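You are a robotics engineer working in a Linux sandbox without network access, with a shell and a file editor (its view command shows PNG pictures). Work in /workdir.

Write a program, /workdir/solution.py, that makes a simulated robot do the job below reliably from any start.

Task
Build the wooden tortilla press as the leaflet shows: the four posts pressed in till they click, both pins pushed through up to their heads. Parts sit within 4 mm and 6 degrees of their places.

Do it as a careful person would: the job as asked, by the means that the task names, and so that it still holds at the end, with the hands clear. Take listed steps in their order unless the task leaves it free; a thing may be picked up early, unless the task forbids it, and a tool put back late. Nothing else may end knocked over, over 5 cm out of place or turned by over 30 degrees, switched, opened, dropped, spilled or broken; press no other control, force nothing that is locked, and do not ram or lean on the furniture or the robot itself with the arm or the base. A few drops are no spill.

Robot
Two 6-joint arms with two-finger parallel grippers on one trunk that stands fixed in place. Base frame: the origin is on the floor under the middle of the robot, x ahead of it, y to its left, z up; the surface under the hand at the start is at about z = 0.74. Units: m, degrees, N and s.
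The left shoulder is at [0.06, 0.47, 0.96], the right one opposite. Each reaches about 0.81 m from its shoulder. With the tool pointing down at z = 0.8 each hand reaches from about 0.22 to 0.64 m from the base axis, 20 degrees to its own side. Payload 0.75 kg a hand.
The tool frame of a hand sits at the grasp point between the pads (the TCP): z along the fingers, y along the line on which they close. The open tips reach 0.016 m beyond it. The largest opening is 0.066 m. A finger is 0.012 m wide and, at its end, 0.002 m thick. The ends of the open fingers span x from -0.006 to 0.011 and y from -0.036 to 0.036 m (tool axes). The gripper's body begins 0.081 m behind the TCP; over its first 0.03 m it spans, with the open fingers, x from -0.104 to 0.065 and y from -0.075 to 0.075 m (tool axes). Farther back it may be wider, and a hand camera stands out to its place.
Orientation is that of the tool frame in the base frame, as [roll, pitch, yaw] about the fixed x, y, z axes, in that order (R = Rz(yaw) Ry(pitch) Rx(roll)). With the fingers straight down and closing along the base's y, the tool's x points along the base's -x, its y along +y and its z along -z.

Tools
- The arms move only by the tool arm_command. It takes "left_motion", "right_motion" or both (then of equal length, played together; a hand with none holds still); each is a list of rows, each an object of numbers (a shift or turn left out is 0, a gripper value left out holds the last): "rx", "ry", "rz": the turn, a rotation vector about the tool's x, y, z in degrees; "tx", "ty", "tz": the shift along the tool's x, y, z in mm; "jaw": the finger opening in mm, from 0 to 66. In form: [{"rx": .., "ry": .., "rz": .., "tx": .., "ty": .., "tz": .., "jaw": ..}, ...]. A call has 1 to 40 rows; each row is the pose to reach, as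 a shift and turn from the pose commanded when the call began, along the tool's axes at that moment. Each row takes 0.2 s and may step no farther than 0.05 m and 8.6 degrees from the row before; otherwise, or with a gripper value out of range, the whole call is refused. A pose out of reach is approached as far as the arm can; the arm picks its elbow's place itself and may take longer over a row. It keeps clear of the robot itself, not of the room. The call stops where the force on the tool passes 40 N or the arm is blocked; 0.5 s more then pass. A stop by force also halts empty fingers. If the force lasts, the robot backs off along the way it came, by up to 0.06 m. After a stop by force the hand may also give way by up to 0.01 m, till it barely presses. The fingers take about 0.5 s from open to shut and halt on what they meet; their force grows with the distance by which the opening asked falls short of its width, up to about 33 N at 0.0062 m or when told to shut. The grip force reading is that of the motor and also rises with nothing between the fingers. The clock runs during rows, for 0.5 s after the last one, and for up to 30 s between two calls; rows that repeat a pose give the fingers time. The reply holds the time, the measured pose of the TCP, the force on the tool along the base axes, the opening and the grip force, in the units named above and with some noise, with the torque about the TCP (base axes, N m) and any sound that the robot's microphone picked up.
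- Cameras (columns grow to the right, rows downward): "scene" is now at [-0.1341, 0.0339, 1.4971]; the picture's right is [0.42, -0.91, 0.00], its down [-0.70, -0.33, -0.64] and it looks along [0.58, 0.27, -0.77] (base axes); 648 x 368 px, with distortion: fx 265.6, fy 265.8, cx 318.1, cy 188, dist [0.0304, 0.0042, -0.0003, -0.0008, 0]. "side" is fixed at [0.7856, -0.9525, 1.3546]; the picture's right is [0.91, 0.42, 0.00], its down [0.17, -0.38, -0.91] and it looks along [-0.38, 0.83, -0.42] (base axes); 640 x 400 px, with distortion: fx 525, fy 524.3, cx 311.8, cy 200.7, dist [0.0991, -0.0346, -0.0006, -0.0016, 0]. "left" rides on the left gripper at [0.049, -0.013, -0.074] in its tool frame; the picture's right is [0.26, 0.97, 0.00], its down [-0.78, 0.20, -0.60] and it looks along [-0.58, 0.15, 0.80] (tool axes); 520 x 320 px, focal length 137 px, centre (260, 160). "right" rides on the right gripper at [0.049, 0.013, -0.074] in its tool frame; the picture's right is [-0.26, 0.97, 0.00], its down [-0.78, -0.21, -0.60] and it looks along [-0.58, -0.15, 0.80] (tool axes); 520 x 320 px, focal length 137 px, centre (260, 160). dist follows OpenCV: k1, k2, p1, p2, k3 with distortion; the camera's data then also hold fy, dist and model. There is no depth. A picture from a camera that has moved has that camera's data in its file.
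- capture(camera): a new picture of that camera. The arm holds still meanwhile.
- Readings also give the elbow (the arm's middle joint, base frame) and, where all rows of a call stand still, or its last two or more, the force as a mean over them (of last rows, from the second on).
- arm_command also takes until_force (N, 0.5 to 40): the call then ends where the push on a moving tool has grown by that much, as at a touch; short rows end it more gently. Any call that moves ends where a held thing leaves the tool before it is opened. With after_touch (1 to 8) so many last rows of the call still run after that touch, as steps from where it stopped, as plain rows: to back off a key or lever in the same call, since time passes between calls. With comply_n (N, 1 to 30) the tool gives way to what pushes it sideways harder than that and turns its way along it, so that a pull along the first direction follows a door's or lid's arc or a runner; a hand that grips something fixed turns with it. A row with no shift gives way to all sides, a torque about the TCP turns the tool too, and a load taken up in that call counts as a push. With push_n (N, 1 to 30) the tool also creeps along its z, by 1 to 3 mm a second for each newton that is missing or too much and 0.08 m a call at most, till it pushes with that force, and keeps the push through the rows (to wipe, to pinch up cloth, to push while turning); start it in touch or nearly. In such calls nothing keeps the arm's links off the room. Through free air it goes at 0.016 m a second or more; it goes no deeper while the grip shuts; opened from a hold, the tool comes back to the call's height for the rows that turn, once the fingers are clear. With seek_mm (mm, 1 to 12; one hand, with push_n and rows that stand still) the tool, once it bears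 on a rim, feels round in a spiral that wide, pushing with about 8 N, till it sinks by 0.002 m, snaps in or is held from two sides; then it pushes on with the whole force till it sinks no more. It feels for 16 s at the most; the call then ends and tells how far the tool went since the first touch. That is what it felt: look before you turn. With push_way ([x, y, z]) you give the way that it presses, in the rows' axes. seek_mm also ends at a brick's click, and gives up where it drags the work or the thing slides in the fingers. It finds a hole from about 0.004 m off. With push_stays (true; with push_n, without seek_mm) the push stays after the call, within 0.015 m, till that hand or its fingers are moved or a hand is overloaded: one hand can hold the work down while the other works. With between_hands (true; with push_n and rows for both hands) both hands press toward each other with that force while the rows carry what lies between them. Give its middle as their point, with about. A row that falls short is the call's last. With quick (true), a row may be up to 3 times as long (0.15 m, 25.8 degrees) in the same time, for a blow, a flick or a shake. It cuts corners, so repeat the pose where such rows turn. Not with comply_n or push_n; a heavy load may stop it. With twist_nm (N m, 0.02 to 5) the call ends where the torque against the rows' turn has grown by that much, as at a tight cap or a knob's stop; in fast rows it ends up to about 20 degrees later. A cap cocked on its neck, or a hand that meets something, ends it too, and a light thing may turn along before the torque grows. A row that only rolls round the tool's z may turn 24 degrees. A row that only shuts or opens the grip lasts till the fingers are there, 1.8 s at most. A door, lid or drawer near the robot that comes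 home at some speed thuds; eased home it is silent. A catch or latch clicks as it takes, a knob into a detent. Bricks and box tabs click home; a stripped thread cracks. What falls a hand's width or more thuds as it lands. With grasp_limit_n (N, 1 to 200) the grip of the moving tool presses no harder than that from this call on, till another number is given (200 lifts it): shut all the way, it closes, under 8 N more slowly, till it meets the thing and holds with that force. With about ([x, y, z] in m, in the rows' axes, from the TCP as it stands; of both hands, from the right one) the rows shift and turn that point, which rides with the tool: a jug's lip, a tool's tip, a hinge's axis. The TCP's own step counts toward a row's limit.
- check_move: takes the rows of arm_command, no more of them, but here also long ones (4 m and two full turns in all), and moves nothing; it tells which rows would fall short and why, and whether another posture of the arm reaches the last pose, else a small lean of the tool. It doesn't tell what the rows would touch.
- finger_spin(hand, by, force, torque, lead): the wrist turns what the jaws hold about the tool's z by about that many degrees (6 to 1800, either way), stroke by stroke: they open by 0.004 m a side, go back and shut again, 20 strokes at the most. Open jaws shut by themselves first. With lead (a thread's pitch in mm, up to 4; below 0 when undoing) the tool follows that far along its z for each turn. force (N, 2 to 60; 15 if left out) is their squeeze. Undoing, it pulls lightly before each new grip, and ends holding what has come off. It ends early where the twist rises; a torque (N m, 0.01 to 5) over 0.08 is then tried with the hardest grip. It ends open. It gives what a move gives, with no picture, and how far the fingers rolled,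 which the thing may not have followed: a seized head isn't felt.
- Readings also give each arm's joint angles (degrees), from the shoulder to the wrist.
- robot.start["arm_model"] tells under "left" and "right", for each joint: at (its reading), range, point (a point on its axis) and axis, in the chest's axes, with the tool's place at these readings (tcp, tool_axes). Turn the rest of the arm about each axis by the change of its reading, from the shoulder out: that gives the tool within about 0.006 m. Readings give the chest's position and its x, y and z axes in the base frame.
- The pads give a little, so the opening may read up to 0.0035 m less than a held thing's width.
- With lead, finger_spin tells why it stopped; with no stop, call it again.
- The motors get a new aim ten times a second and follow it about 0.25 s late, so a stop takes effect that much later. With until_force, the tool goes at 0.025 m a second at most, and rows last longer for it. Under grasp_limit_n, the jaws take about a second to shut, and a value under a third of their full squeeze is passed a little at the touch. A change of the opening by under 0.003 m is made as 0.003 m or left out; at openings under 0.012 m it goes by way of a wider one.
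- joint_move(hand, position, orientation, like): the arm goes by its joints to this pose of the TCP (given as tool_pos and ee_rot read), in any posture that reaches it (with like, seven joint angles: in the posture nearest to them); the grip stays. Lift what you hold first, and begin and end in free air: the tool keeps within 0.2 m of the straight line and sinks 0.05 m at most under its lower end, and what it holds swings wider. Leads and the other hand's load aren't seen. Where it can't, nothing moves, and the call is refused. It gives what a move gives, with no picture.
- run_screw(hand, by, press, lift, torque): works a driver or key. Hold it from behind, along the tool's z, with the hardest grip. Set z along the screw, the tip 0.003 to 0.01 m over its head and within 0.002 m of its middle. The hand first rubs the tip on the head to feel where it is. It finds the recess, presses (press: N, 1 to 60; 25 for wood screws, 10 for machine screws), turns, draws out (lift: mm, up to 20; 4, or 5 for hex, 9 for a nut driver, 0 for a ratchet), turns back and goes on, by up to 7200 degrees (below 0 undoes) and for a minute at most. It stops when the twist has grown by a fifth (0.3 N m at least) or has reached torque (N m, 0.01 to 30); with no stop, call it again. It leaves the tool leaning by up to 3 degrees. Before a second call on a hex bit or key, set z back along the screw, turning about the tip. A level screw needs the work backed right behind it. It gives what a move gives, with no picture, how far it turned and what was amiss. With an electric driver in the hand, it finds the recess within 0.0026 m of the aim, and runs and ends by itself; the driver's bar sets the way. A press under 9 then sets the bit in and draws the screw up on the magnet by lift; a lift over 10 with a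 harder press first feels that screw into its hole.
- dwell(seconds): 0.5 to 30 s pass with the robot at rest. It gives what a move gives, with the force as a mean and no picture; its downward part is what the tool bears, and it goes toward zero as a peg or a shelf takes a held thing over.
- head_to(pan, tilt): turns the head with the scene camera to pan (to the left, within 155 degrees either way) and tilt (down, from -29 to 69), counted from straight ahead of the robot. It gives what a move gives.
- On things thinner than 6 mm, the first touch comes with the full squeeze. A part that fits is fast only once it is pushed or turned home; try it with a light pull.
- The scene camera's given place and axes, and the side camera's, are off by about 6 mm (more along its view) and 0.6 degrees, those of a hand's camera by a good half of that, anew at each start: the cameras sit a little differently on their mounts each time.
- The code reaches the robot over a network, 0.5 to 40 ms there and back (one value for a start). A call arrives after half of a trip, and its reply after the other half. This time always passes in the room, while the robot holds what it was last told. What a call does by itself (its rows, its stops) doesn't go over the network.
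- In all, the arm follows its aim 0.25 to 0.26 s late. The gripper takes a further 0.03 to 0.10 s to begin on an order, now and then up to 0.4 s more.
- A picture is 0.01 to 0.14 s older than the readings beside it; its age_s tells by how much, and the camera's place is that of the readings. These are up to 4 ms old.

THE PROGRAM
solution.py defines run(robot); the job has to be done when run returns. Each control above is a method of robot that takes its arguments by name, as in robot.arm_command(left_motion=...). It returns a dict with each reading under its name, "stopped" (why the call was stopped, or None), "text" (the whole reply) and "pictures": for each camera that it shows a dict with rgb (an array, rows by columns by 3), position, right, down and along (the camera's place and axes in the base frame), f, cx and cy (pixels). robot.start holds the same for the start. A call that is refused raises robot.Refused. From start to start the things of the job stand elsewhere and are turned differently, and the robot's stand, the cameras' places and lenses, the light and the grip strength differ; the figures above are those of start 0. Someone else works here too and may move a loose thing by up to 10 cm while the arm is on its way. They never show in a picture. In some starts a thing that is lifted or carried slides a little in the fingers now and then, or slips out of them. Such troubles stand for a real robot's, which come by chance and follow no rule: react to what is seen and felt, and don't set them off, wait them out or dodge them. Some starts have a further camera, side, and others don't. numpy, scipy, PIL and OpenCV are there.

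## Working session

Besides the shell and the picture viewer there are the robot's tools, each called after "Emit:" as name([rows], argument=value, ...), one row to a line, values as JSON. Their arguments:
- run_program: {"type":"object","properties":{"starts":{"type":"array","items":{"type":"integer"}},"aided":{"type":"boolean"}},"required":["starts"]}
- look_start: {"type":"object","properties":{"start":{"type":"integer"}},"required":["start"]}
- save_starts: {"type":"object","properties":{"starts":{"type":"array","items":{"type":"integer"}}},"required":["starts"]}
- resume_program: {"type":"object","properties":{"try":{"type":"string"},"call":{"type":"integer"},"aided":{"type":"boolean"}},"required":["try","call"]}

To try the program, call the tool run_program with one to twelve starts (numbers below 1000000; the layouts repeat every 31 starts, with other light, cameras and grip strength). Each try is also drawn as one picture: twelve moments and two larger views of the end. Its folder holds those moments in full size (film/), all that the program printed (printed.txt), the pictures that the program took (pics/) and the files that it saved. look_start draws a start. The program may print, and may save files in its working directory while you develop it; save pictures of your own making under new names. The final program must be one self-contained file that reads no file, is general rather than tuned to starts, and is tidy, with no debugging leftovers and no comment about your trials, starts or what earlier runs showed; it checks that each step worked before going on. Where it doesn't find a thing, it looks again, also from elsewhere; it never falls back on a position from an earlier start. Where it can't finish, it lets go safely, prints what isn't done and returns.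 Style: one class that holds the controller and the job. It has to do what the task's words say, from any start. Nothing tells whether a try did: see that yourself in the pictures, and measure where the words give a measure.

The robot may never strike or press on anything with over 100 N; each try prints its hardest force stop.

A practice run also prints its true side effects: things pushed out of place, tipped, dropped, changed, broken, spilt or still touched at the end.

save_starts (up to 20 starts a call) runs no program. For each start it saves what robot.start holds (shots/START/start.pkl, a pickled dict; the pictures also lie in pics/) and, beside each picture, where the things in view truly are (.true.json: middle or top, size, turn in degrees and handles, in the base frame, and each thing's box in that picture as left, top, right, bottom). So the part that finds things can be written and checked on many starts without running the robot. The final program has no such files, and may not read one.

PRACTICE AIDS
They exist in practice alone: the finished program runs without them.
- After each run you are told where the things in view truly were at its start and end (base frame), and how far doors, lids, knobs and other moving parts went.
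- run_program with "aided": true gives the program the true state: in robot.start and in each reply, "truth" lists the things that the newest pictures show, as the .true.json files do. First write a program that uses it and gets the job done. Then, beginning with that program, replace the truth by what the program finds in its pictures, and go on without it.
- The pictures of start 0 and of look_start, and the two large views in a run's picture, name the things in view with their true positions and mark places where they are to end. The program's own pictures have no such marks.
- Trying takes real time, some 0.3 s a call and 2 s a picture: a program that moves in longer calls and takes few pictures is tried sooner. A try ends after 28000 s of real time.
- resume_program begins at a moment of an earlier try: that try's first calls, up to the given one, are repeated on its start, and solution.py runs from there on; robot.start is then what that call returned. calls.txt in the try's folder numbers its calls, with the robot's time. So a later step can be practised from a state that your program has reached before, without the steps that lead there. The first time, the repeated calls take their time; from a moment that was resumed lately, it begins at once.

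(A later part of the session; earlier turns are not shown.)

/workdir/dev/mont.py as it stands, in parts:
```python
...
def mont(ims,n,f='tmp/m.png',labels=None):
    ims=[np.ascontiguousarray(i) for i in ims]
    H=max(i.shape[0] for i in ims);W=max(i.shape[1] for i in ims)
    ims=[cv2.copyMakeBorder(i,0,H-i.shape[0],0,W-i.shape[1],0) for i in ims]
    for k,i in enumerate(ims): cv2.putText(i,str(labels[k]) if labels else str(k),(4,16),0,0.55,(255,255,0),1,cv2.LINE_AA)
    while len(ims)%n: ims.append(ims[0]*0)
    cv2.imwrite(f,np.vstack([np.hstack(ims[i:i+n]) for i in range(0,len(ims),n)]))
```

```bash
cd /workdir && ls -la . dev runs && cat py && cat dev/xlib.py
```

```text
.:
total 48
drwxr-xr-x  8 agent agent 4096 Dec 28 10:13 .
drwxr-xr-x 22 root  root  4096 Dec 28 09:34 ..
drwxr-xr-x  2 agent agent 4096 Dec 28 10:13 dev
drwxr-xr-x  2 agent agent 4096 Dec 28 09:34 pics
-rwxr-xr-x  1 agent agent  103 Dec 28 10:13 py
drwxr-xr-x 13 agent agent 4096 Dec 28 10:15 runs
drwxr-xr-x 33 agent agent 4096 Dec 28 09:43 shots
-rw-r--r--  1 agent agent 6334 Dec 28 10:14 solution.py
drwxr-xr-x  3 agent agent 4096 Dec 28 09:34 start0
drwxr-xr-x  2 agent agent 4096 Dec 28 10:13 tmp

dev:
total 56
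drwxr-xr-x 2 agent agent 4096 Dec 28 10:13 .
drwxr-xr-x 8 agent agent 4096 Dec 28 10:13 ..
-rw-r--r-- 1 agent agent 5577 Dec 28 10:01 ba.py
-rw-r--r-- 1 agent agent  794 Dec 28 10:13 cal1.py
-rw-r--r-- 1 agent agent 1515 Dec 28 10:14 e1.py
-rw-r--r-- 1 agent agent 1869 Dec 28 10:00 fit1.py
-rw-r--r-- 1 agent agent 2031 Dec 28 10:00 models.py
-rw-r--r-- 1 agent agent  505 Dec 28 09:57 mont.py
-rw-r--r-- 1 agent agent 1736 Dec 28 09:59 vis0.py
-rw-r--r-- 1 agent agent 6697 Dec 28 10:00 vis1.py
-rw-r--r-- 1 agent agent 4819 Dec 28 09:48 xlib.py

runs:
total 52
drwxr-xr-x 13 agent agent 4096 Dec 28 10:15 .
drwxr-xr-x  8 agent agent 4096 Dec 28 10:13 ..
drwxr-xr-x  3 agent agent 4096 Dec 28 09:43 003_start5
drwxr-xr-x  4 agent agent 4096 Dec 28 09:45 004_start3
drwxr-xr-x  4 agent agent 4096 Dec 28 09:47 005_start24
drwxr-xr-x  4 agent agent 4096 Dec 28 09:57 006_start3
drwxr-xr-x  4 agent agent 4096 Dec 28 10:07 007_start3
drwxr-xr-x  4 agent agent 4096 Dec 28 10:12 008_start1
drwxr-xr-x  4 agent agent 4096 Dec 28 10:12 008_start11
drwxr-xr-x  4 agent agent 4096 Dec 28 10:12 008_start3
drwxr-xr-x  4 agent agent 4096 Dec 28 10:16 009_start0
drwxr-xr-x  4 agent agent 4096 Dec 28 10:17 009_start1
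drwxr-xr-x  4 agent agent 4096 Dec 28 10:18 009_start3
#!/bin/bash
OMP_NUM_THREADS=1 OPENBLAS_NUM_THREADS=1 PYTHONPATH=$PYTHONPATH:/workdir exec python3 "$@"
import numpy as np, pickle, time
from scipy.spatial.transform import Rotation as Rot
def T(R=None,p=None):
    M=np.eye(4)
    if R is not None: M[:3,:3]=R
    if p is not None: M[:3,3]=p
    return M
def rv(v): return Rot.from_rotvec(np.radians(v)).as_matrix()
DOWN=np.diag([-1.,1,-1])
def pose(r,h): return T(Rot.from_euler('xyz',r[h+'_ee_rot'],degrees=True).as_matrix(),r[h+'_tool_pos'])
class X:
    def __init__(s,robot):
        s.r=robot; s.last=robot.start; s.log=[]
        s.cmd={h:pose(robot.start,h) for h in('left','right')}
        s.n=0
    def rows(s,h,G,jaw=None,step=0.04,ang=7.5,hold=0):
        D=np.linalg.inv(s.cmd[h])@G
        w=np.degrees(Rot.from_matrix(D[:3,:3]).as_rotvec()); t=D[:3,3]
        n=int(max(1,np.ceil(np.linalg.norm(t)/step),np.ceil(np.linalg.norm(w)/ang)))
        out=[]
        for i in list(range(1,n+1))+[n]*hold:
            f=i/n
            d=dict(zip(('rx','ry','rz','tx','ty','tz'),map(float,[*(w*f),*(t*f*1000)])))
            if jaw is not None: d['jaw']=jaw
            out.append(d)
        return out
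    def go(s,h,G,jaw=None,step=0.04,ang=7.5,hold=0,**kw):
        r=s.r.arm_command(**{h+'_motion':s.rows(h,G,jaw,step,ang,hold)},**kw)
        s.cmd[h]=G.copy(); s.last=r
        M=pose(r,h); D=np.linalg.inv(G)@M
        print(h,'t',r['time'],'err mm',np.round((M[:3,3]-G[:3,3])*1000,1),'deg',np.round(np.degrees(Rot.from_matrix(M[:3,:3]@G[:3,:3].T).as_rotvec()),1),'F',r[h+'_wrist_force'],'q',r[h+'_joint angles'],'w',r[h+'_gripper_width'],r['stopped'],list(r['pictures']))
        s.log.append(('go',h,G,{k:v for k,v in r.items() if k!='pictures'}))
        return r
    def cap(s,c,tag=''):
        r=s.r.capture(camera=c); s.log.append(('cap',c,tag,r)); return r
    def save(s): pickle.dump(s.log,open('log.pkl','wb'))
def cam_pose(h,pos,along,right):
    sg=1 if h=='left' else -1
    cr=np.array([0.26*sg,0.97,0]);cr/=np.linalg.norm(cr);ca=np.array([-0.58,0.15*sg,0.80]);ca-=cr*(ca@cr);ca/=np.linalg.norm(ca)
    C=T(np.c_[cr,np.cross(ca,cr),ca],[0.049,-0.013*sg,-0.074])
    a=np.array(along,float);a/=np.linalg.norm(a);r=np.array(right,float);r-=a*(a@r);r/=np.linalg.norm(r)
    return T(np.c_[r,np.cross(a,r),a],pos)@np.linalg.inv(C)
L1=0.30585;A1=11.227;L2=0.3;L3=0.1998
LIM=np.array([[-175,175],[-104,70],[2,178],[-175,175],[-105,126],[-175,175.]])
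def Rz(a): return rv([0,0,a])
def Ry(a): return rv([0,a,0])
def Rx(a): return rv([a,0,0])
def fk(h,q):
    sg=-1 if h=='left' else 1
    if len(q)==7: q=[q[0],q[1],*q[3:]]
    S=np.array([0.06,-0.47*sg,0.96]); R0=Rz(sg*q[0])
    E=S+R0@Ry(q[1]+A1)@[0,0,L1]; R1=R0@Ry(q[1]+q[2]); W=E+R1@[0,0,L2]
    R=R1@Rz(sg*q[3])@Ry(q[4])@Rz(sg*q[5])
    return T(R,W+R@[0,0,L3])
def ik(h,G,flip=False):
    sg=-1 if h=='left' else 1
    W=G[:3,3]-G[:3,2]*L3-[0.06,-0.47*sg,0.96]
    az=np.degrees(np.arctan2(W[1],W[0])); r=np.hypot(W[0],W[1]); d=np.hypot(r,W[2])
    c=(d*d-L1*L1-L2*L2)/(2*L1*L2)
    if abs(c)>1: return None
    e=np.arccos(c); a=np.arctan2(r,W[2])-np.arctan2(L2*np.sin(e),L1+L2*c)
    q1=np.degrees(a)-A1; q2=np.degrees(e)+A1
    M=(Rz(az)@Ry(q1+q2)).T@G[:3,:3]
    b=np.degrees(np.arccos(np.clip(M[2,2],-1,1))); a4=np.degrees(np.arctan2(M[1,2],M[0,2])); a6=np.degrees(np.arctan2(M[2,1],-M[2,0]))
    if flip: b=-b;a4=(a4+360)%360-180;a6=(a6+360)%360-180
    q=np.array([sg*az,q1,q2,sg*a4,b,sg*a6])
    return q
def ok(h,G,m=2):
    q=ik(h,G); return q is not None and np.all(q>LIM[:,0]+m) and np.all(q<LIM[:,1]-m)
def view(h,target,dist,az,el,roll=0,v=-25):
    """camera at dist from target, seen from azimuth az / elevation el; target v degrees above the picture's centre"""
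    d=-np.array([np.cos(np.radians(el))*np.cos(np.radians(az)),np.cos(np.radians(el))*np.sin(np.radians(az)),np.sin(np.radians(el))])
    right=np.array([np.sin(np.radians(az)),-np.cos(np.radians(az)),0.])
    right=rv(d*roll)@right
    along=rv(right*v)@d
    return cam_pose(h,np.array(target)-d*dist,along,right)
BODY=np.array([[x,y,z] for x in(-0.104,0.065) for y in(-.075,.075) for z in(-0.081,-0.111)]+[[0,.036,.016],[0,-.036,.016],[0,0,-0.2]])
def lowest(G): return (BODY@G[:3,:3].T+G[:3,3])[:,2].min()
def goto(x,h,G,jaw=None):
    """joint-space path"""
    q0=ik(h,x.cmd[h]);q1=ik(h,G)
    n=int(np.ceil(max(np.abs(q1-q0).max(),1)/3.0))
    P=[fk(h,q0+(q1-q0)*i/n) for i in range(1,n+1)]
    while P:
        c,P=P[:38],P[38:]; rows=[]
        for M in c:
            D=np.linalg.inv(x.cmd[h])@M
            rows.append(dict(zip(('rx','ry','rz','tx','ty','tz'),map(float,[*np.degrees(Rot.from_matrix(D[:3,:3]).as_rotvec()),*D[:3,3]*1000]))))
            if jaw is not None: rows[-1]['jaw']=jaw
        r=x.r.arm_command(**{h+'_motion':rows}); x.cmd[h]=c[-1]; x.last=r
        if r['stopped']: print('STOP',r['stopped'])
    x.log.append(('go',h,G,{k:v for k,v in r.items() if k!='pictures'}))
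    return r
```

```bash
cd /workdir && cat dev/vis1.py dev/models.py dev/fit1.py
```

```text
import numpy as np, cv2
from scipy.spatial import ConvexHull
from scipy.spatial.transform import Rotation as Rot
from scipy.optimize import least_squares
from types import SimpleNamespace as NS
COL=dict(table=(200,160,112),brown=(185,112,72),green=(70,170,70),red=(235,65,65),yellow=(250,215,60),pine=(245,215,155),beech=(222,185,120),
         hole=(45,25,18),black=(45,42,45),steel=(215,215,215),finger=(30,28,28),gdot=(90,200,90),rdot=(240,90,90),pinehole=(110,75,40))
def box(x0,x1,y0,y1,z0,z1): return [(x,y,z) for x in(x0,x1) for y in(y0,y1) for z in(z0,z1)]
def arc(cx,cz,r,a0=0,a1=360,n=16):
    a=np.radians(np.linspace(a0,a1,n+1));return list(zip(cx+r*np.cos(a),cz+r*np.sin(a)))
def along_y(prof,y0,y1): return [(x,y,z) for x,z in prof for y in(y0,y1)]
def disc(x,y,r,z): return [(a,b,c) for a,b in arc(x,y,r) for c in(z-1,z+.03)]
def solid(pts,mat,step=0.002):
    pts=np.unique(np.round(np.array(pts,float)/1000,7),axis=0); H=ConvexHull(pts)
    pl,idx=np.unique(np.round(H.equations,4),axis=0,return_inverse=True)
    pl=H.equations[[np.flatnonzero(idx==i)[0] for i in range(len(pl))]]
    rows=[]
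    for i,s in enumerate(H.simplices):
        for k,j in enumerate(H.neighbors[i]):
            n1,n2=H.equations[i,:3],H.equations[j,:3]
            a,b=pts[np.delete(s,k)];L=np.linalg.norm(b-a)
            if j>i and n1@n2<0.9995 and L>0.0012:
                n=max(1,int(round(L/step)))
                rows+=[np.r_[a+(b-a)*f,(b-a)/L,n1,n2,L/n] for f in (np.arange(n)+.5)/n]
    return NS(pts=pts,planes=pl,mat=mat,edges=np.array(rows))
def model(*parts):
    S=[solid(*p) for p in parts];K=max(len(s.planes) for s in S)
    pts=np.vstack([s.pts for s in S]);c=(pts.min(0)+pts.max(0))/2
    return NS(solids=S,planes=np.array([s.planes[np.arange(K)%len(s.planes)] for s in S]),colour=np.array([COL[s.mat] for s in S],float),
      edges=np.vstack([s.edges for s in S]),owner=np.concatenate([[i]*len(s.edges) for i,s in enumerate(S)]),pts=pts,mid=c,rad=np.linalg.norm(pts-c,axis=1).max())
def tf(M,P): return P@M[:3,:3].T+M[:3,3]
def inv(M):
    O=np.eye(4);O[:3,:3]=M[:3,:3].T;O[:3,3]=-M[:3,:3].T@M[:3,3];return O
def twist(v):
    M=np.eye(4);M[:3,:3]=cv2.Rodrigues(np.array(v[3:],float))[0];M[:3,3]=v[:3];return M
def untwist(M): return np.r_[M[:3,3],Rot.from_matrix(M[:3,:3]).as_rotvec()]
def campose(p):
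    M=np.eye(4);R=np.c_[p['right'],p['down'],p['along']];M[:3,:3]=Rot.from_matrix(R).as_matrix();M[:3,3]=p['position'];return M
def proj(p,Pc):
    x=Pc[...,0]/Pc[...,2];y=Pc[...,1]/Pc[...,2]
    if 'dist' in p:
        k1,k2,p1,p2,k3=p['dist'];r=x*x+y*y;g=1+r*(k1+r*(k2+r*k3))
        x,y=x*g+2*p1*x*y+p2*(r+2*x*x),y*g+p1*(r+2*y*y)+2*p2*x*y
    return np.stack([p['f']*x+p['cx']-.5,p.get('fy',p['f'])*y+p['cy']-.5],-1)
def cast(scene,o,D):
    """scene: list of (model,pose); rays from o along unit D -> depth, thing, solid, normal, colour"""
    N=len(D);depth=np.where(D[:,2]<-1e-3,(0.74-o[2])/np.minimum(D[:,2],-1e-3),9.)+0.004
    who=np.full(N,-1);sol=np.zeros(N,int);nor=np.tile([0,0,1.],(N,1));col=np.tile(np.array(COL['table'],float),(N,1))
    for k,(m,M) in enumerate(scene):
        ol=(o-M[:3,3])@M[:3,:3];Dl=D@M[:3,:3];c=m.mid-ol
        i=np.flatnonzero(c@c-(Dl@c)**2<m.rad**2)
        if not len(i): continue
        den=np.einsum('nc,skc->nsk',Dl[i],m.planes[...,:3]);den[np.abs(den)<1e-9]=1e-9
        t=-(m.planes[...,:3]@ol+m.planes[...,3])/den
        tin=np.where(den<0,t,-9);face=tin.argmax(2);tin=tin.max(2)
        tin[(tin>np.where(den>0,t,9).min(2))|(tin<0)]=99
        s=tin.argmin(1);r=np.arange(len(i));ok=tin[r,s]<depth[i];i,s,r=i[ok],s[ok],r[ok]
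        depth[i]=tin[r,s];who[i]=k;sol[i]=s;nor[i]=m.planes[s,face[r,s],:3]@M[:3,:3].T;col[i]=m.colour[s]
    return depth,who,sol,nor,col
def outline(p,C,scene,k,gap=2.0):
    m,M=scene[k];E=m.edges;o=C[:3,3];ol=(o-M[:3,3])@M[:3,:3];V=E[:,:3]-ol
    f1=(V*E[:,6:9]).sum(1)<0;f2=(V*E[:,9:12]).sum(1)<0
    i=np.flatnonzero((f1!=f2)|(f1&f2&((E[:,6:9]*E[:,9:12]).sum(1)<0.6)))
    A=inv(C)@M;Pc=tf(A,E[i,:3]);i,Pc=i[Pc[:,2]>0.01],Pc[Pc[:,2]>0.01]
    uv=proj(p,Pc);tg=proj(p,Pc+E[i,3:6]@A[:3,:3].T*E[i,12:])-uv;L=np.linalg.norm(tg,axis=1)+1e-9
    h,w=p['rgb'].shape[:2]
    keep=(uv>3).all(1)&(uv<[w-4,h-4]).all(1)&(np.diff(np.floor(np.cumsum(np.minimum(L,gap))/gap),prepend=0)>0)
    i,Pc,uv,tg=i[keep],Pc[keep],uv[keep],tg[keep]/L[keep,None];n=np.c_[-tg[:,1],tg[:,0]]
    dist=np.linalg.norm(Pc,axis=1);sides=[]
    for sg in(-1,1):
        D=(Pc/Pc[:,2:]+np.c_[n,0*dist]*sg*0.8/p['f'])@C[:3,:3].T;sides.append(cast(scene,o,D/np.linalg.norm(D,axis=1)[:,None]))
    a,b=sides;tol=0.002+dist*3/p['f']
    own=[(s[1]==k)&(s[2]==m.owner[i])&(np.abs(s[0]-dist)<2*tol) for s in sides]
    ca,cb=[s[4]*(0.55+0.45*np.clip(s[3][:,2:],0,1)) for s in sides]
    good=(own[0]|own[1])&(np.minimum(a[0],b[0])>dist-2*tol)&((np.abs(a[4]-b[4]).sum(1)>0)|((a[3]*b[3]).sum(1)<0.7))
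    for s,ow in zip(sides,own): good&=ow|(s[0]>dist-tol*.6)
    return NS(P=E[i[good],:3],uv=uv[good],n=n[good],ca=ca[good],cb=cb[good],i=i[good],same=(np.abs(a[4]-b[4]).sum(1)==0)[good],sol=m.owner[i[good]])
def feat(c):
    L=c.sum(-1)/3+25
    return np.stack([0.35*np.log(L),(c[...,0]-c[...,1])/L,(c[...,1]-c[...,2])/L],-1)
def profiles(p,e,R):
    s=np.arange(-R-1,R+1.01,0.5);tg=np.c_[e.n[:,1],-e.n[:,0]];img=p.setdefault('flt',p['rgb'].astype(np.float32))
    out=0
    for d in(-1,0,1):
        q=(e.uv[:,None]+e.n[:,None]*s[None,:,None]+tg[:,None]*d).astype(np.float32)
        out=out+cv2.remap(img,q[...,0],q[...,1],cv2.INTER_LINEAR,borderMode=cv2.BORDER_REPLICATE)/3
    return s[2:-2],out
def response(p,e,R):
    s,c=profiles(p,e,R);F=feat(c);g=F[:,4:]-F[:,:-4];d=feat(e.cb)-feat(e.ca);u=d/(np.linalg.norm(d,axis=1)[:,None]+1e-6)
    al=np.einsum('nsc,nc->ns',g,u);mag=np.linalg.norm(g,axis=2)
    r=np.where((np.linalg.norm(d,axis=1)<0.08)[:,None],mag*0.7,np.maximum(al,0)**2/(mag+1e-3))
    return s,r,c
def match(p,e,R):
    s,r,c=response(p,e,R);N=np.arange(len(r))
    pk=(r>=np.roll(r,1,1))&(r>np.roll(r,-1,1));pk[:,[0,-1]]=False
    j=(np.sqrt(r)*pk*np.exp(-0.5*(s/R)**2)).argmax(1);st=r[N,j]*pk[N,j]
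    d=c[N,j+4]-c[N,j];g=np.einsum('nsc,nc->ns',c[:,3:-1]-c[:,1:-3],d)
    k=np.clip(j[:,None]+np.arange(-3,4),0,len(s)-1);w=np.maximum(g[N[:,None],k],0);w=np.maximum(w-0.3*w.max(1)[:,None],0)+1e-9
    return (w*s[k]).sum(1)/w.sum(1),st
def draw(p,es,f=4,crop=None,offs=None):
    im=cv2.resize(p['rgb'][...,::-1],None,fx=f,fy=f,interpolation=cv2.INTER_CUBIC)
    for e in es:
        for u in e.uv: cv2.circle(im,tuple(np.round(((u+.5)*f-.5)*8).astype(int)),6,(255,255,0),-1,cv2.LINE_AA,3)
    if crop is not None: im=im[max(0,int(crop[1]*f)):int(crop[3]*f),max(0,int(crop[0]*f)):int(crop[2]*f)]
    return im
from dev.vis1 import *
def post(h,tw,mat):
    return model((along_y(arc(0,h,15,0,180,8)+[(-15,0),(15,0)],-7.5,7.5),mat),
      (box(-tw,tw,-4,4,-16,0.5),'pine'),(along_y(arc(0,h,4.3,0,360,12),-7.53,7.53),'hole'))
def finger(sg):
    return model(([(x,sg*y,z) for x,y,z in [(-7,-1,17),(7,-1,17),(-7,3,17),(7,3,17),(-30,-1,-81),(30,-1,-81),(-30,45,-81),(30,45,-81),(-12,35,-35),(12,35,-35)]],'finger'))
MOD={
'press base':model((box(-130,130,-85,85,-22,0),'brown'),
  *[(box(x-w,x+w,y-4.5,y+4.5,-1,.03),'hole') for x,w in((-102,7),(102,11)) for y in(-23.5,23.5)],
  *[(disc(x,y,9,0),c) for x,c in((-102,'gdot'),(102,'rdot')) for y in(-60,60)]),
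'top plate':model((box(-85,85,-85,85,0,16),'brown'),(along_y(arc(-102,31,15,90,270,8)+[(85,16),(85,46)],-15,15),'brown'),
  (box(-15,15,-5,5,45,46.03),'hole'),(along_y(arc(-102,31,4.3,0,360,12),-15.03,15.03),'hole')),
'short post':post(31,6.5,'green'),'tall post':post(80,10.5,'red'),
'pressure block':model((box(-30,30,-15,15,0,22),'yellow'),(box(-14,14,-4,4,-12,.5),'pine')),
'press lever':model((along_y(arc(0,0,12,-90,90,8)+[(-160,12),(-160,-12)],-15,15),'beech'),
  ([(x,a,b) for x,r in((-159,10),(-220,11.5),(-230,9),(-234,4)) for a,b in arc(0,0,r)],'beech'),(along_y(arc(0,0,4.3,0,360,12),-15.03,15.03),'hole')),
'steel pin':model((along_y(arc(0,0,9.5),-16,0),'black'),(along_y(arc(0,0,3.8),-1,68)+along_y(arc(0,0,1),77,78),'steel')),
'slotted board':model((box(-110,110,-60,60,-20,0),'pine'),*[(box(x-w,x+w,y-5,y+5,-1,.03),'pinehole') for x,y,w in((-65,-28,7.5),(-5,-28,7.5),(65,-28,15),(-35,32,11.5),(35,32,11.5))]),
'pin rest':model((box(-70,70,-35,35,0,6),'beech'),*[(box(-60,60,y-4,y+4,5,20),'beech') for y in(-20,20)]),
}
FING=[finger(1),finger(-1)]
from dev.xlib import T,Rz,Rx,Ry
def truth_pose(t,flip=1):
    n=t['name'];m=MOD[n];R=Rz(t['yaw'])
    if t['tilt']==90: R=R@Rx(90*flip)
    return T(R,np.array(t['centre'])-R@m.mid)
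def mount(h):
    sg=1 if h=='left' else -1
    return None
def fingers(G,w): return [(FING[0],G@T(p=[0,w/2,0])),(FING[1],G@T(p=[0,-w/2,0]))]
from dev.models import *
def jac(p,Pc,n):
    """d(normal offset)/d(twist of points in camera frame)"""
    z=Pc[:,2];g=p['f']*np.c_[n[:,0]/z,n[:,1]/z,-(n[:,0]*Pc[:,0]+n[:,1]*Pc[:,1])/z**2]
    return np.c_[g,np.cross(Pc,g)]
def fitcam(p,C0,scene,ks,extra=lambda C:[],sig=(.008,.05),coarse=True,radii=(5,3,2,1.5)):
    C=C0.copy();S=np.repeat(sig,3)
    def edges(C):
        sc=scene+extra(C);es=[outline(p,C,sc,k) for k in ks]
        e=NS(**{a:np.concatenate([getattr(x,a) for x in es]) for a in('uv','n','ca','cb')})
        e.Pc=np.vstack([tf(inv(C)@scene[k][1],x.P) for k,x in zip(ks,es)]);return e,es
    if coarse:
        e,es=edges(C);R=24;s,r,_=response(p,e,R);r=np.minimum(r,0.15);J=jac(p,e.Pc,e.n)
        rng=np.random.default_rng(0);mu=np.zeros(6);cand=rng.normal(size=(4000,6))*S
        for blur,sc in((7,.5),(5,.3),(3,.15),(2,.08),(1,0)):
            rb=cv2.GaussianBlur(r,(0,1),blur)
            j=np.clip(np.round((cand@J.T+R)*2).astype(int),0,len(s)-1)
            v=rb[np.arange(len(J)),j].sum(1)-0.02*((cand/S)**2).sum(1)
            top=cand[np.argsort(-v)[:20]];cand=np.vstack([top,np.repeat(top,60,0)+rng.normal(size=(1200,6))*S*sc*rng.random((1200,1))])
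        C=C@inv(twist(top[0]))
    for R in radii:
        e,es=edges(C);d,st=match(p,e,R);J=jac(p,e.Pc,e.n);w0=np.clip(st/0.15,0,1)**2*(st>0.03);x=np.zeros(6);x0=untwist(inv(C)@C0)
        for it in range(6):
            res=d-J@x;w=w0/(1+(res/(0.25*R))**2)**2/0.5**2
            H=J.T@(J*w[:,None])+np.diag(S**-2.);x=np.linalg.solve(H,J.T@(w*d)-x0/S**2)
        C=C@inv(twist(x))
    e,es=edges(C);d,st=match(p,e,2)
    return C,es,np.mean((np.abs(d)<0.7)&(st>0.04)),np.sqrt(np.diag(np.linalg.inv(H)))
def MOUNT(h):
    s=1 if h=='left' else -1
    return T(Rot.from_matrix([[.2561*s,-.7752,-.5774],[.9666,.2049*s,.1538*s],[-.0009*s,-.5975,.8018]]).as_matrix(),[.0487,-.0128*s,-.0742])
```

View /workdir/start0/pics/000_scene.png

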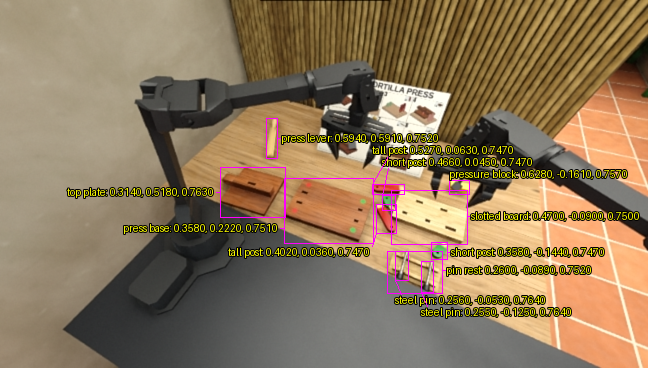

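```bash
cd /workdir && ls runs/005_start24/pics runs/009_start0/pics runs/006_start3/pics | head -120; cat dev/mont.py dev/cal1.py dev/e1.py; cat shots/0/pics/000_scene.true.json | head -80
```

```text
runs/005_start24/pics:
000_left.json
000_left.png
000_right.json
000_right.png
000_scene.json
000_scene.png
000_side.json
000_side.png
002_left.json
002_left.png
004_left.json
004_left.png
007_left.json
007_left.png
009_left.json
009_left.png
011_left.json
011_left.png
013_left.json
013_left.png
015_left.json
015_left.png

runs/006_start3/pics:
000_left.json
000_left.png
000_right.json
000_right.png
000_scene.json
000_scene.png
000_side.json
000_side.png
005_left.json
005_left.png
010_left.json
010_left.png
017_left.json
017_left.png
022_left.json
022_left.png
027_left.json
027_left.png
032_left.json
032_left.png
039_left.json
039_left.png
044_left.json
044_left.png
049_left.json
049_left.png
055_left.json
055_left.png
061_left.json
061_left.png
066_left.json
066_left.png
071_left.json
071_left.png
077_left.json
077_left.png
082_left.json
082_left.png
086_right.json
086_right.png
091_right.json
091_right.png
098_right.json
098_right.png
103_right.json
103_right.png
107_right.json
107_right.png
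112_right.json
112_right.png
118_right.json
118_right.png
123_right.json
123_right.png
127_right.json
127_right.png
132_right.json
132_right.png
138_right.json
138_right.png
142_right.json
142_right.png
147_right.json
147_right.png
151_right.json
151_right.png
157_right.json
157_right.png
161_right.json
161_right.png

runs/009_start0/pics:
000_left.json
000_left.png
000_right.json
000_right.png
000_scene.json
000_scene.png
000_side.json
000_side.png
017_left.json
017_left.png
018_right.json
018_right.png
019_side.json
019_side.png
020_scene.json
020_scene.png
import cv2,numpy as np
def mont(ims,n,f='tmp/m.png',labels=None):
    ims=[np.ascontiguousarray(i) for i in ims]
    H=max(i.shape[0] for i in ims);W=max(i.shape[1] for i in ims)
    ims=[cv2.copyMakeBorder(i,0,H-i.shape[0],0,W-i.shape[1],0) for i in ims]
    for k,i in enumerate(ims): cv2.putText(i,str(labels[k]) if labels else str(k),(4,16),0,0.55,(255,255,0),1,cv2.LINE_AA)
    while len(ims)%n: ims.append(ims[0]*0)
    cv2.imwrite(f,np.vstack([np.hstack(ims[i:i+n]) for i in range(0,len(ims),n)]))
import pickle,sys; sys.path.insert(0,'.')
from dev.fit1 import *; from dev.xlib import *
np.set_printoptions(suppress=True,linewidth=200)
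def tool(h,G,x):
    q=ik(h,G);s=np.sin(np.radians([q[1]+A1,q[1]+q[2],q[1]+q[2]+q[4]]))
    dq=x[:6].copy();dq[1]+=x[12]*(s[0]+.6*s[1]);dq[2]+=x[13]*s[1];dq[4]+=x[14]*s[2]
    P=fk(h,q+dq);P[:3,3]+=x[15:18]/1000;return P
def mnt(h,x): return twist(np.r_[x[6:9]/1000,np.radians(x[9:12])])@MOUNT(h)
def calib(h,views):
    V=[(campose(p)@inv(MOUNT(h)),C) for hh,p,r,C in views if hh==h]
    def res(x):
        o=[]
        for G,C in V:
            E=untwist(inv(tool(h,G,x)@mnt(h,x))@C);o+=[*E[:3]*2000,*np.degrees(E[3:])*6]
        return np.r_[o,x[6:9]/3,x[9:12]/.35,x[:6]/3,x[12:15],x[15:]/3]
    return least_squares(res,np.zeros(18),loss='soft_l1').x
def send(x,h,Ps,**kw):
    rows=[]
    for M in Ps:
        D=np.linalg.inv(x.cmd[h])@M
        rows.append(dict(zip(('rx','ry','rz','tx','ty','tz'),map(float,[*np.degrees(Rot.from_matrix(D[:3,:3]).as_rotvec()),*D[:3,3]*1000]))))
    r=x.r.arm_command(**{h+'_motion':rows},**kw); x.cmd[h]=Ps[-1]
    return r
def strip(r): return {k:v for k,v in r.items() if k not in('pictures','truth')}
def run(robot):
    x=X(robot);h='left';t0=time.time()
    for hh,p in(('left',[0.36,0.25,0.9]),('right',[0.36,-0.25,0.9])):
        robot.joint_move(hand=hh,position=p,orientation=[180,0,180]);x.cmd[hh]=T(DOWN,p)
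    q0=ik(h,x.cmd[h]);x.log.append(('jm',q0))
    if robot.start['head pan, tilt'][0]<20:
      up=list(np.arange(0,2.5,.1))
      for a in [-2]+up+up[::-1]+[-2]+up:
        q=q0+a*np.array([1,1,-1,1,1,1]);r=send(x,h,[fk(h,q)]);x.log.append((0,q,strip(r)))
      q=q0+np.array([20,15,-20,20,20,40]);goto(x,h,fk(h,q));x.log.append((1,q,strip(x.last)))
      for i in range(3): x.log.append((1,q,strip(robot.dwell(seconds=0.5))))
    else:
      P=np.array([0.33,0,0.93])
      GL=T(Rx(-45)@DOWN@Rz(90),P);GR=T(Rx(45)@DOWN@Rz(0),P)
      print(ik('left',GL),ik('right',GR),GL[:3,2],GR[:3,2])
      goto(x,'left',GL@T(p=[0,0,-0.06]),jaw=40);goto(x,'right',GR,jaw=15)
      for d in(0.05,0.04,0.03,0.025,0.02):
        G=GL@T(p=[0,0,-d])
        print(d,robot.check_move(left_motion=x.rows('left',G))['text'][:300])
        x.go('left',G)
      x.cap('left');x.cap('right');x.cap('side');x.cap('scene')
    x.save()
{"time_s": 0.0, "things": [{"name": "press base", "centre": [0.358, 0.222, 0.751], "size": [0.26, 0.17, 0.022], "yaw": 93.0, "tilt": 0, "foot_top_z": [0.74, 0.762], "box": [284, 178, 373, 243]}, {"name": "top plate", "centre": [0.314, 0.518, 0.763], "size": [0.202, 0.17, 0.046], "yaw": -85.0, "tilt": 0, "foot_top_z": [0.74, 0.786], "box": [220, 167, 285, 217]}, {"name": "pressure block", "centre": [0.628, -0.161, 0.757], "size": [0.06, 0.03, 0.034], "yaw": 95.0, "tilt": 0, "foot_top_z": [0.74, 0.773], "box": [449, 180, 469, 194]}, {"name": "press lever", "centre": [0.594, 0.591, 0.752], "size": [0.246, 0.03, 0.024], "yaw": -154.0, "tilt": 0, "foot_top_z": [0.74, 0.764], "box": [266, 118, 277, 158]}, {"name": "steel pin", "centre": [0.256, -0.053, 0.764], "size": [0.019, 0.094, 0.019], "yaw": -90.0, "tilt": 14, "foot_top_z": [0.752, 0.775], "box": [395, 251, 408, 280]}, {"name":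 "steel pin", "centre": [0.255, -0.125, 0.764], "size": [0.019, 0.094, 0.019], "yaw": -90.0, "tilt": 14, "foot_top_z": [0.752, 0.775], "box": [421, 261, 433, 292]}, {"name": "short post", "centre": [0.466, 0.045, 0.747], "size": [0.03, 0.015, 0.062], "yaw": 132.0, "tilt": 90, "foot_top_z": [0.74, 0.755], "box": [382, 195, 395, 210]}, {"name": "short post", "centre": [0.358, -0.144, 0.747], "size": [0.03, 0.015, 0.062], "yaw": -112.0, "tilt": 90, "foot_top_z": [0.74, 0.755], "box": [431, 242, 447, 259]}, {"name": "tall post", "centre": [0.527, 0.063, 0.747], "size": [0.03, 0.015, 0.111], "yaw": -158.0, "tilt": 90, "foot_top_z": [0.74, 0.755], "box": [372, 184, 404, 194]}, {"name": "tall post", "centre": [0.402, 0.036, 0.747], "size": [0.03, 0.015, 0.111], "yaw": -48.0, "tilt": 90, "foot_top_z": [0.74, 0.755], "box": [376, 204, 396, 233]}, {"name": "pin rest", "centre": [0.26, -0.089, 0.752], "size": [0.14, 0.07, 0.025], "yaw": -90.0, "tilt": 0, "foot_top_z": [0.74, 0.765], "box": [387, 251, 442, 293]}, {"name": "slotted board", "centre": [0.47, -0.09, 0.75], "size": [0.22, 0.12, 0.02], "yaw": -90.0, "tilt": 0, "foot_top_z": [0.74, 0.76], "box": [391, 190, 467, 244]}]}
```

View /workdir/tmp/m.png

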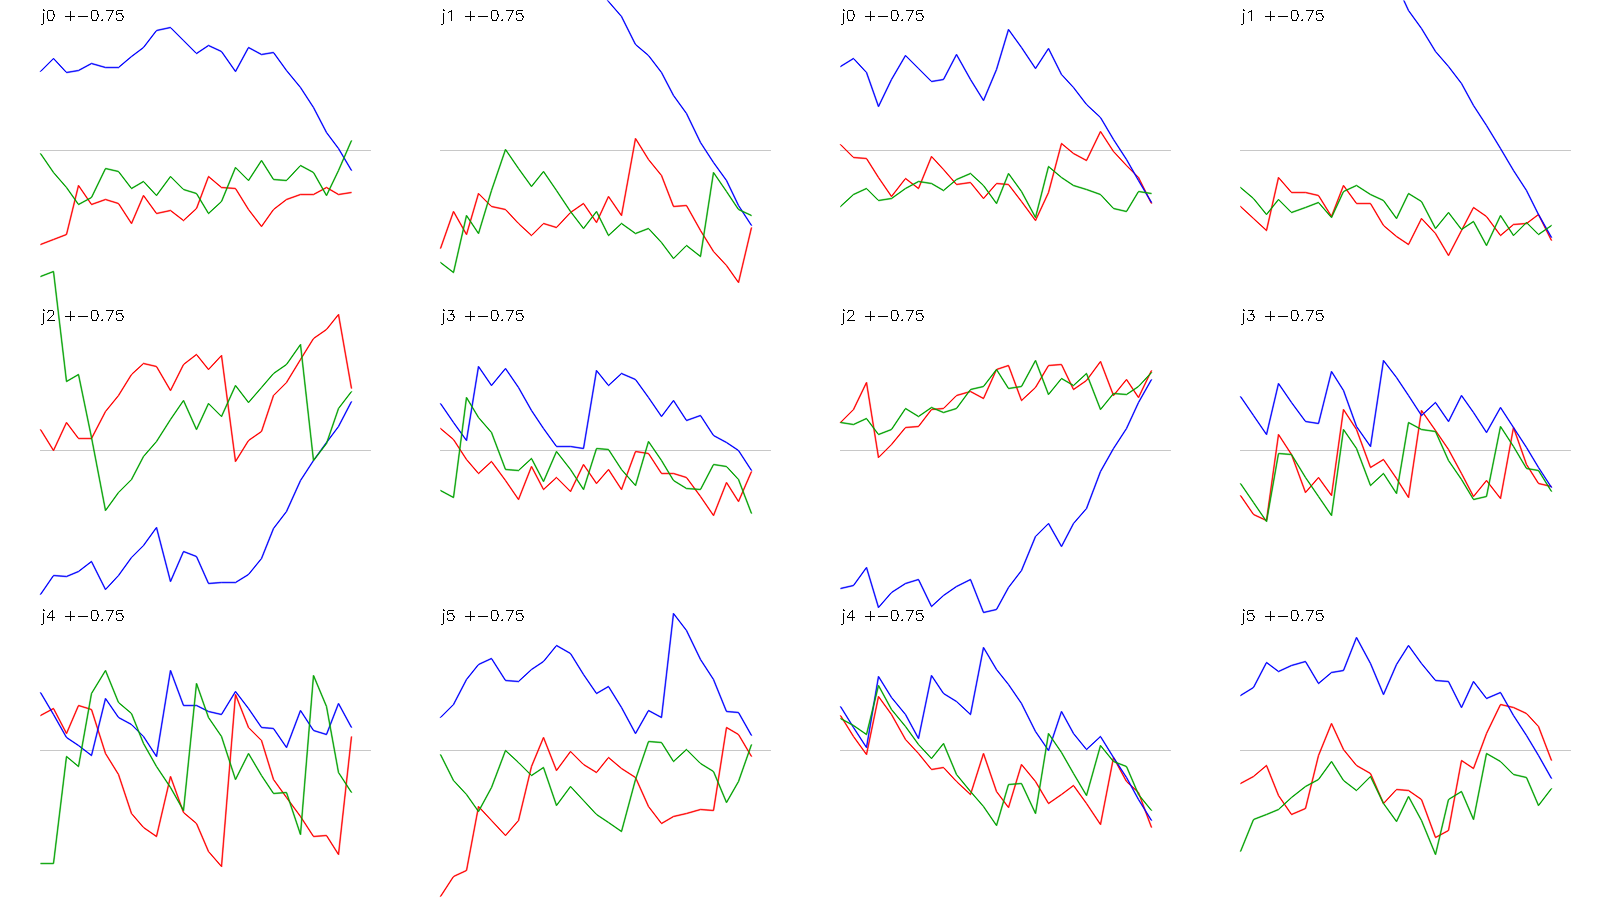

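View /workdir/start0/pics/000_side.png

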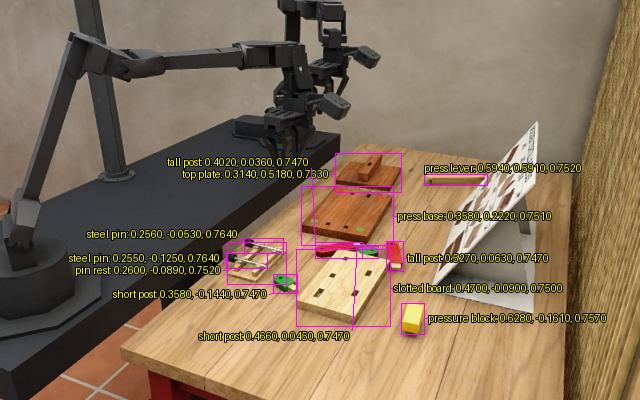

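```bash
cd /workdir && cat > tmp/a.py <<'E'
import cv2
from dev.mont import mont
P='runs/006_start3/pics/'
fs=['005_left','022_left','039_left','061_left','086_right','103_right','118_right','132_right','151_right']
mont([cv2.imread(P+f+'.png') for f in fs],3,labels=fs)
P='runs/009_start0/pics/'
mont([cv2.imread(P+f+'.png') for f in ['017_left','018_right','019_side','020_scene']],2,'tmp/m2.png')
E
./py tmp/a.py
```

```text
(no output)
```

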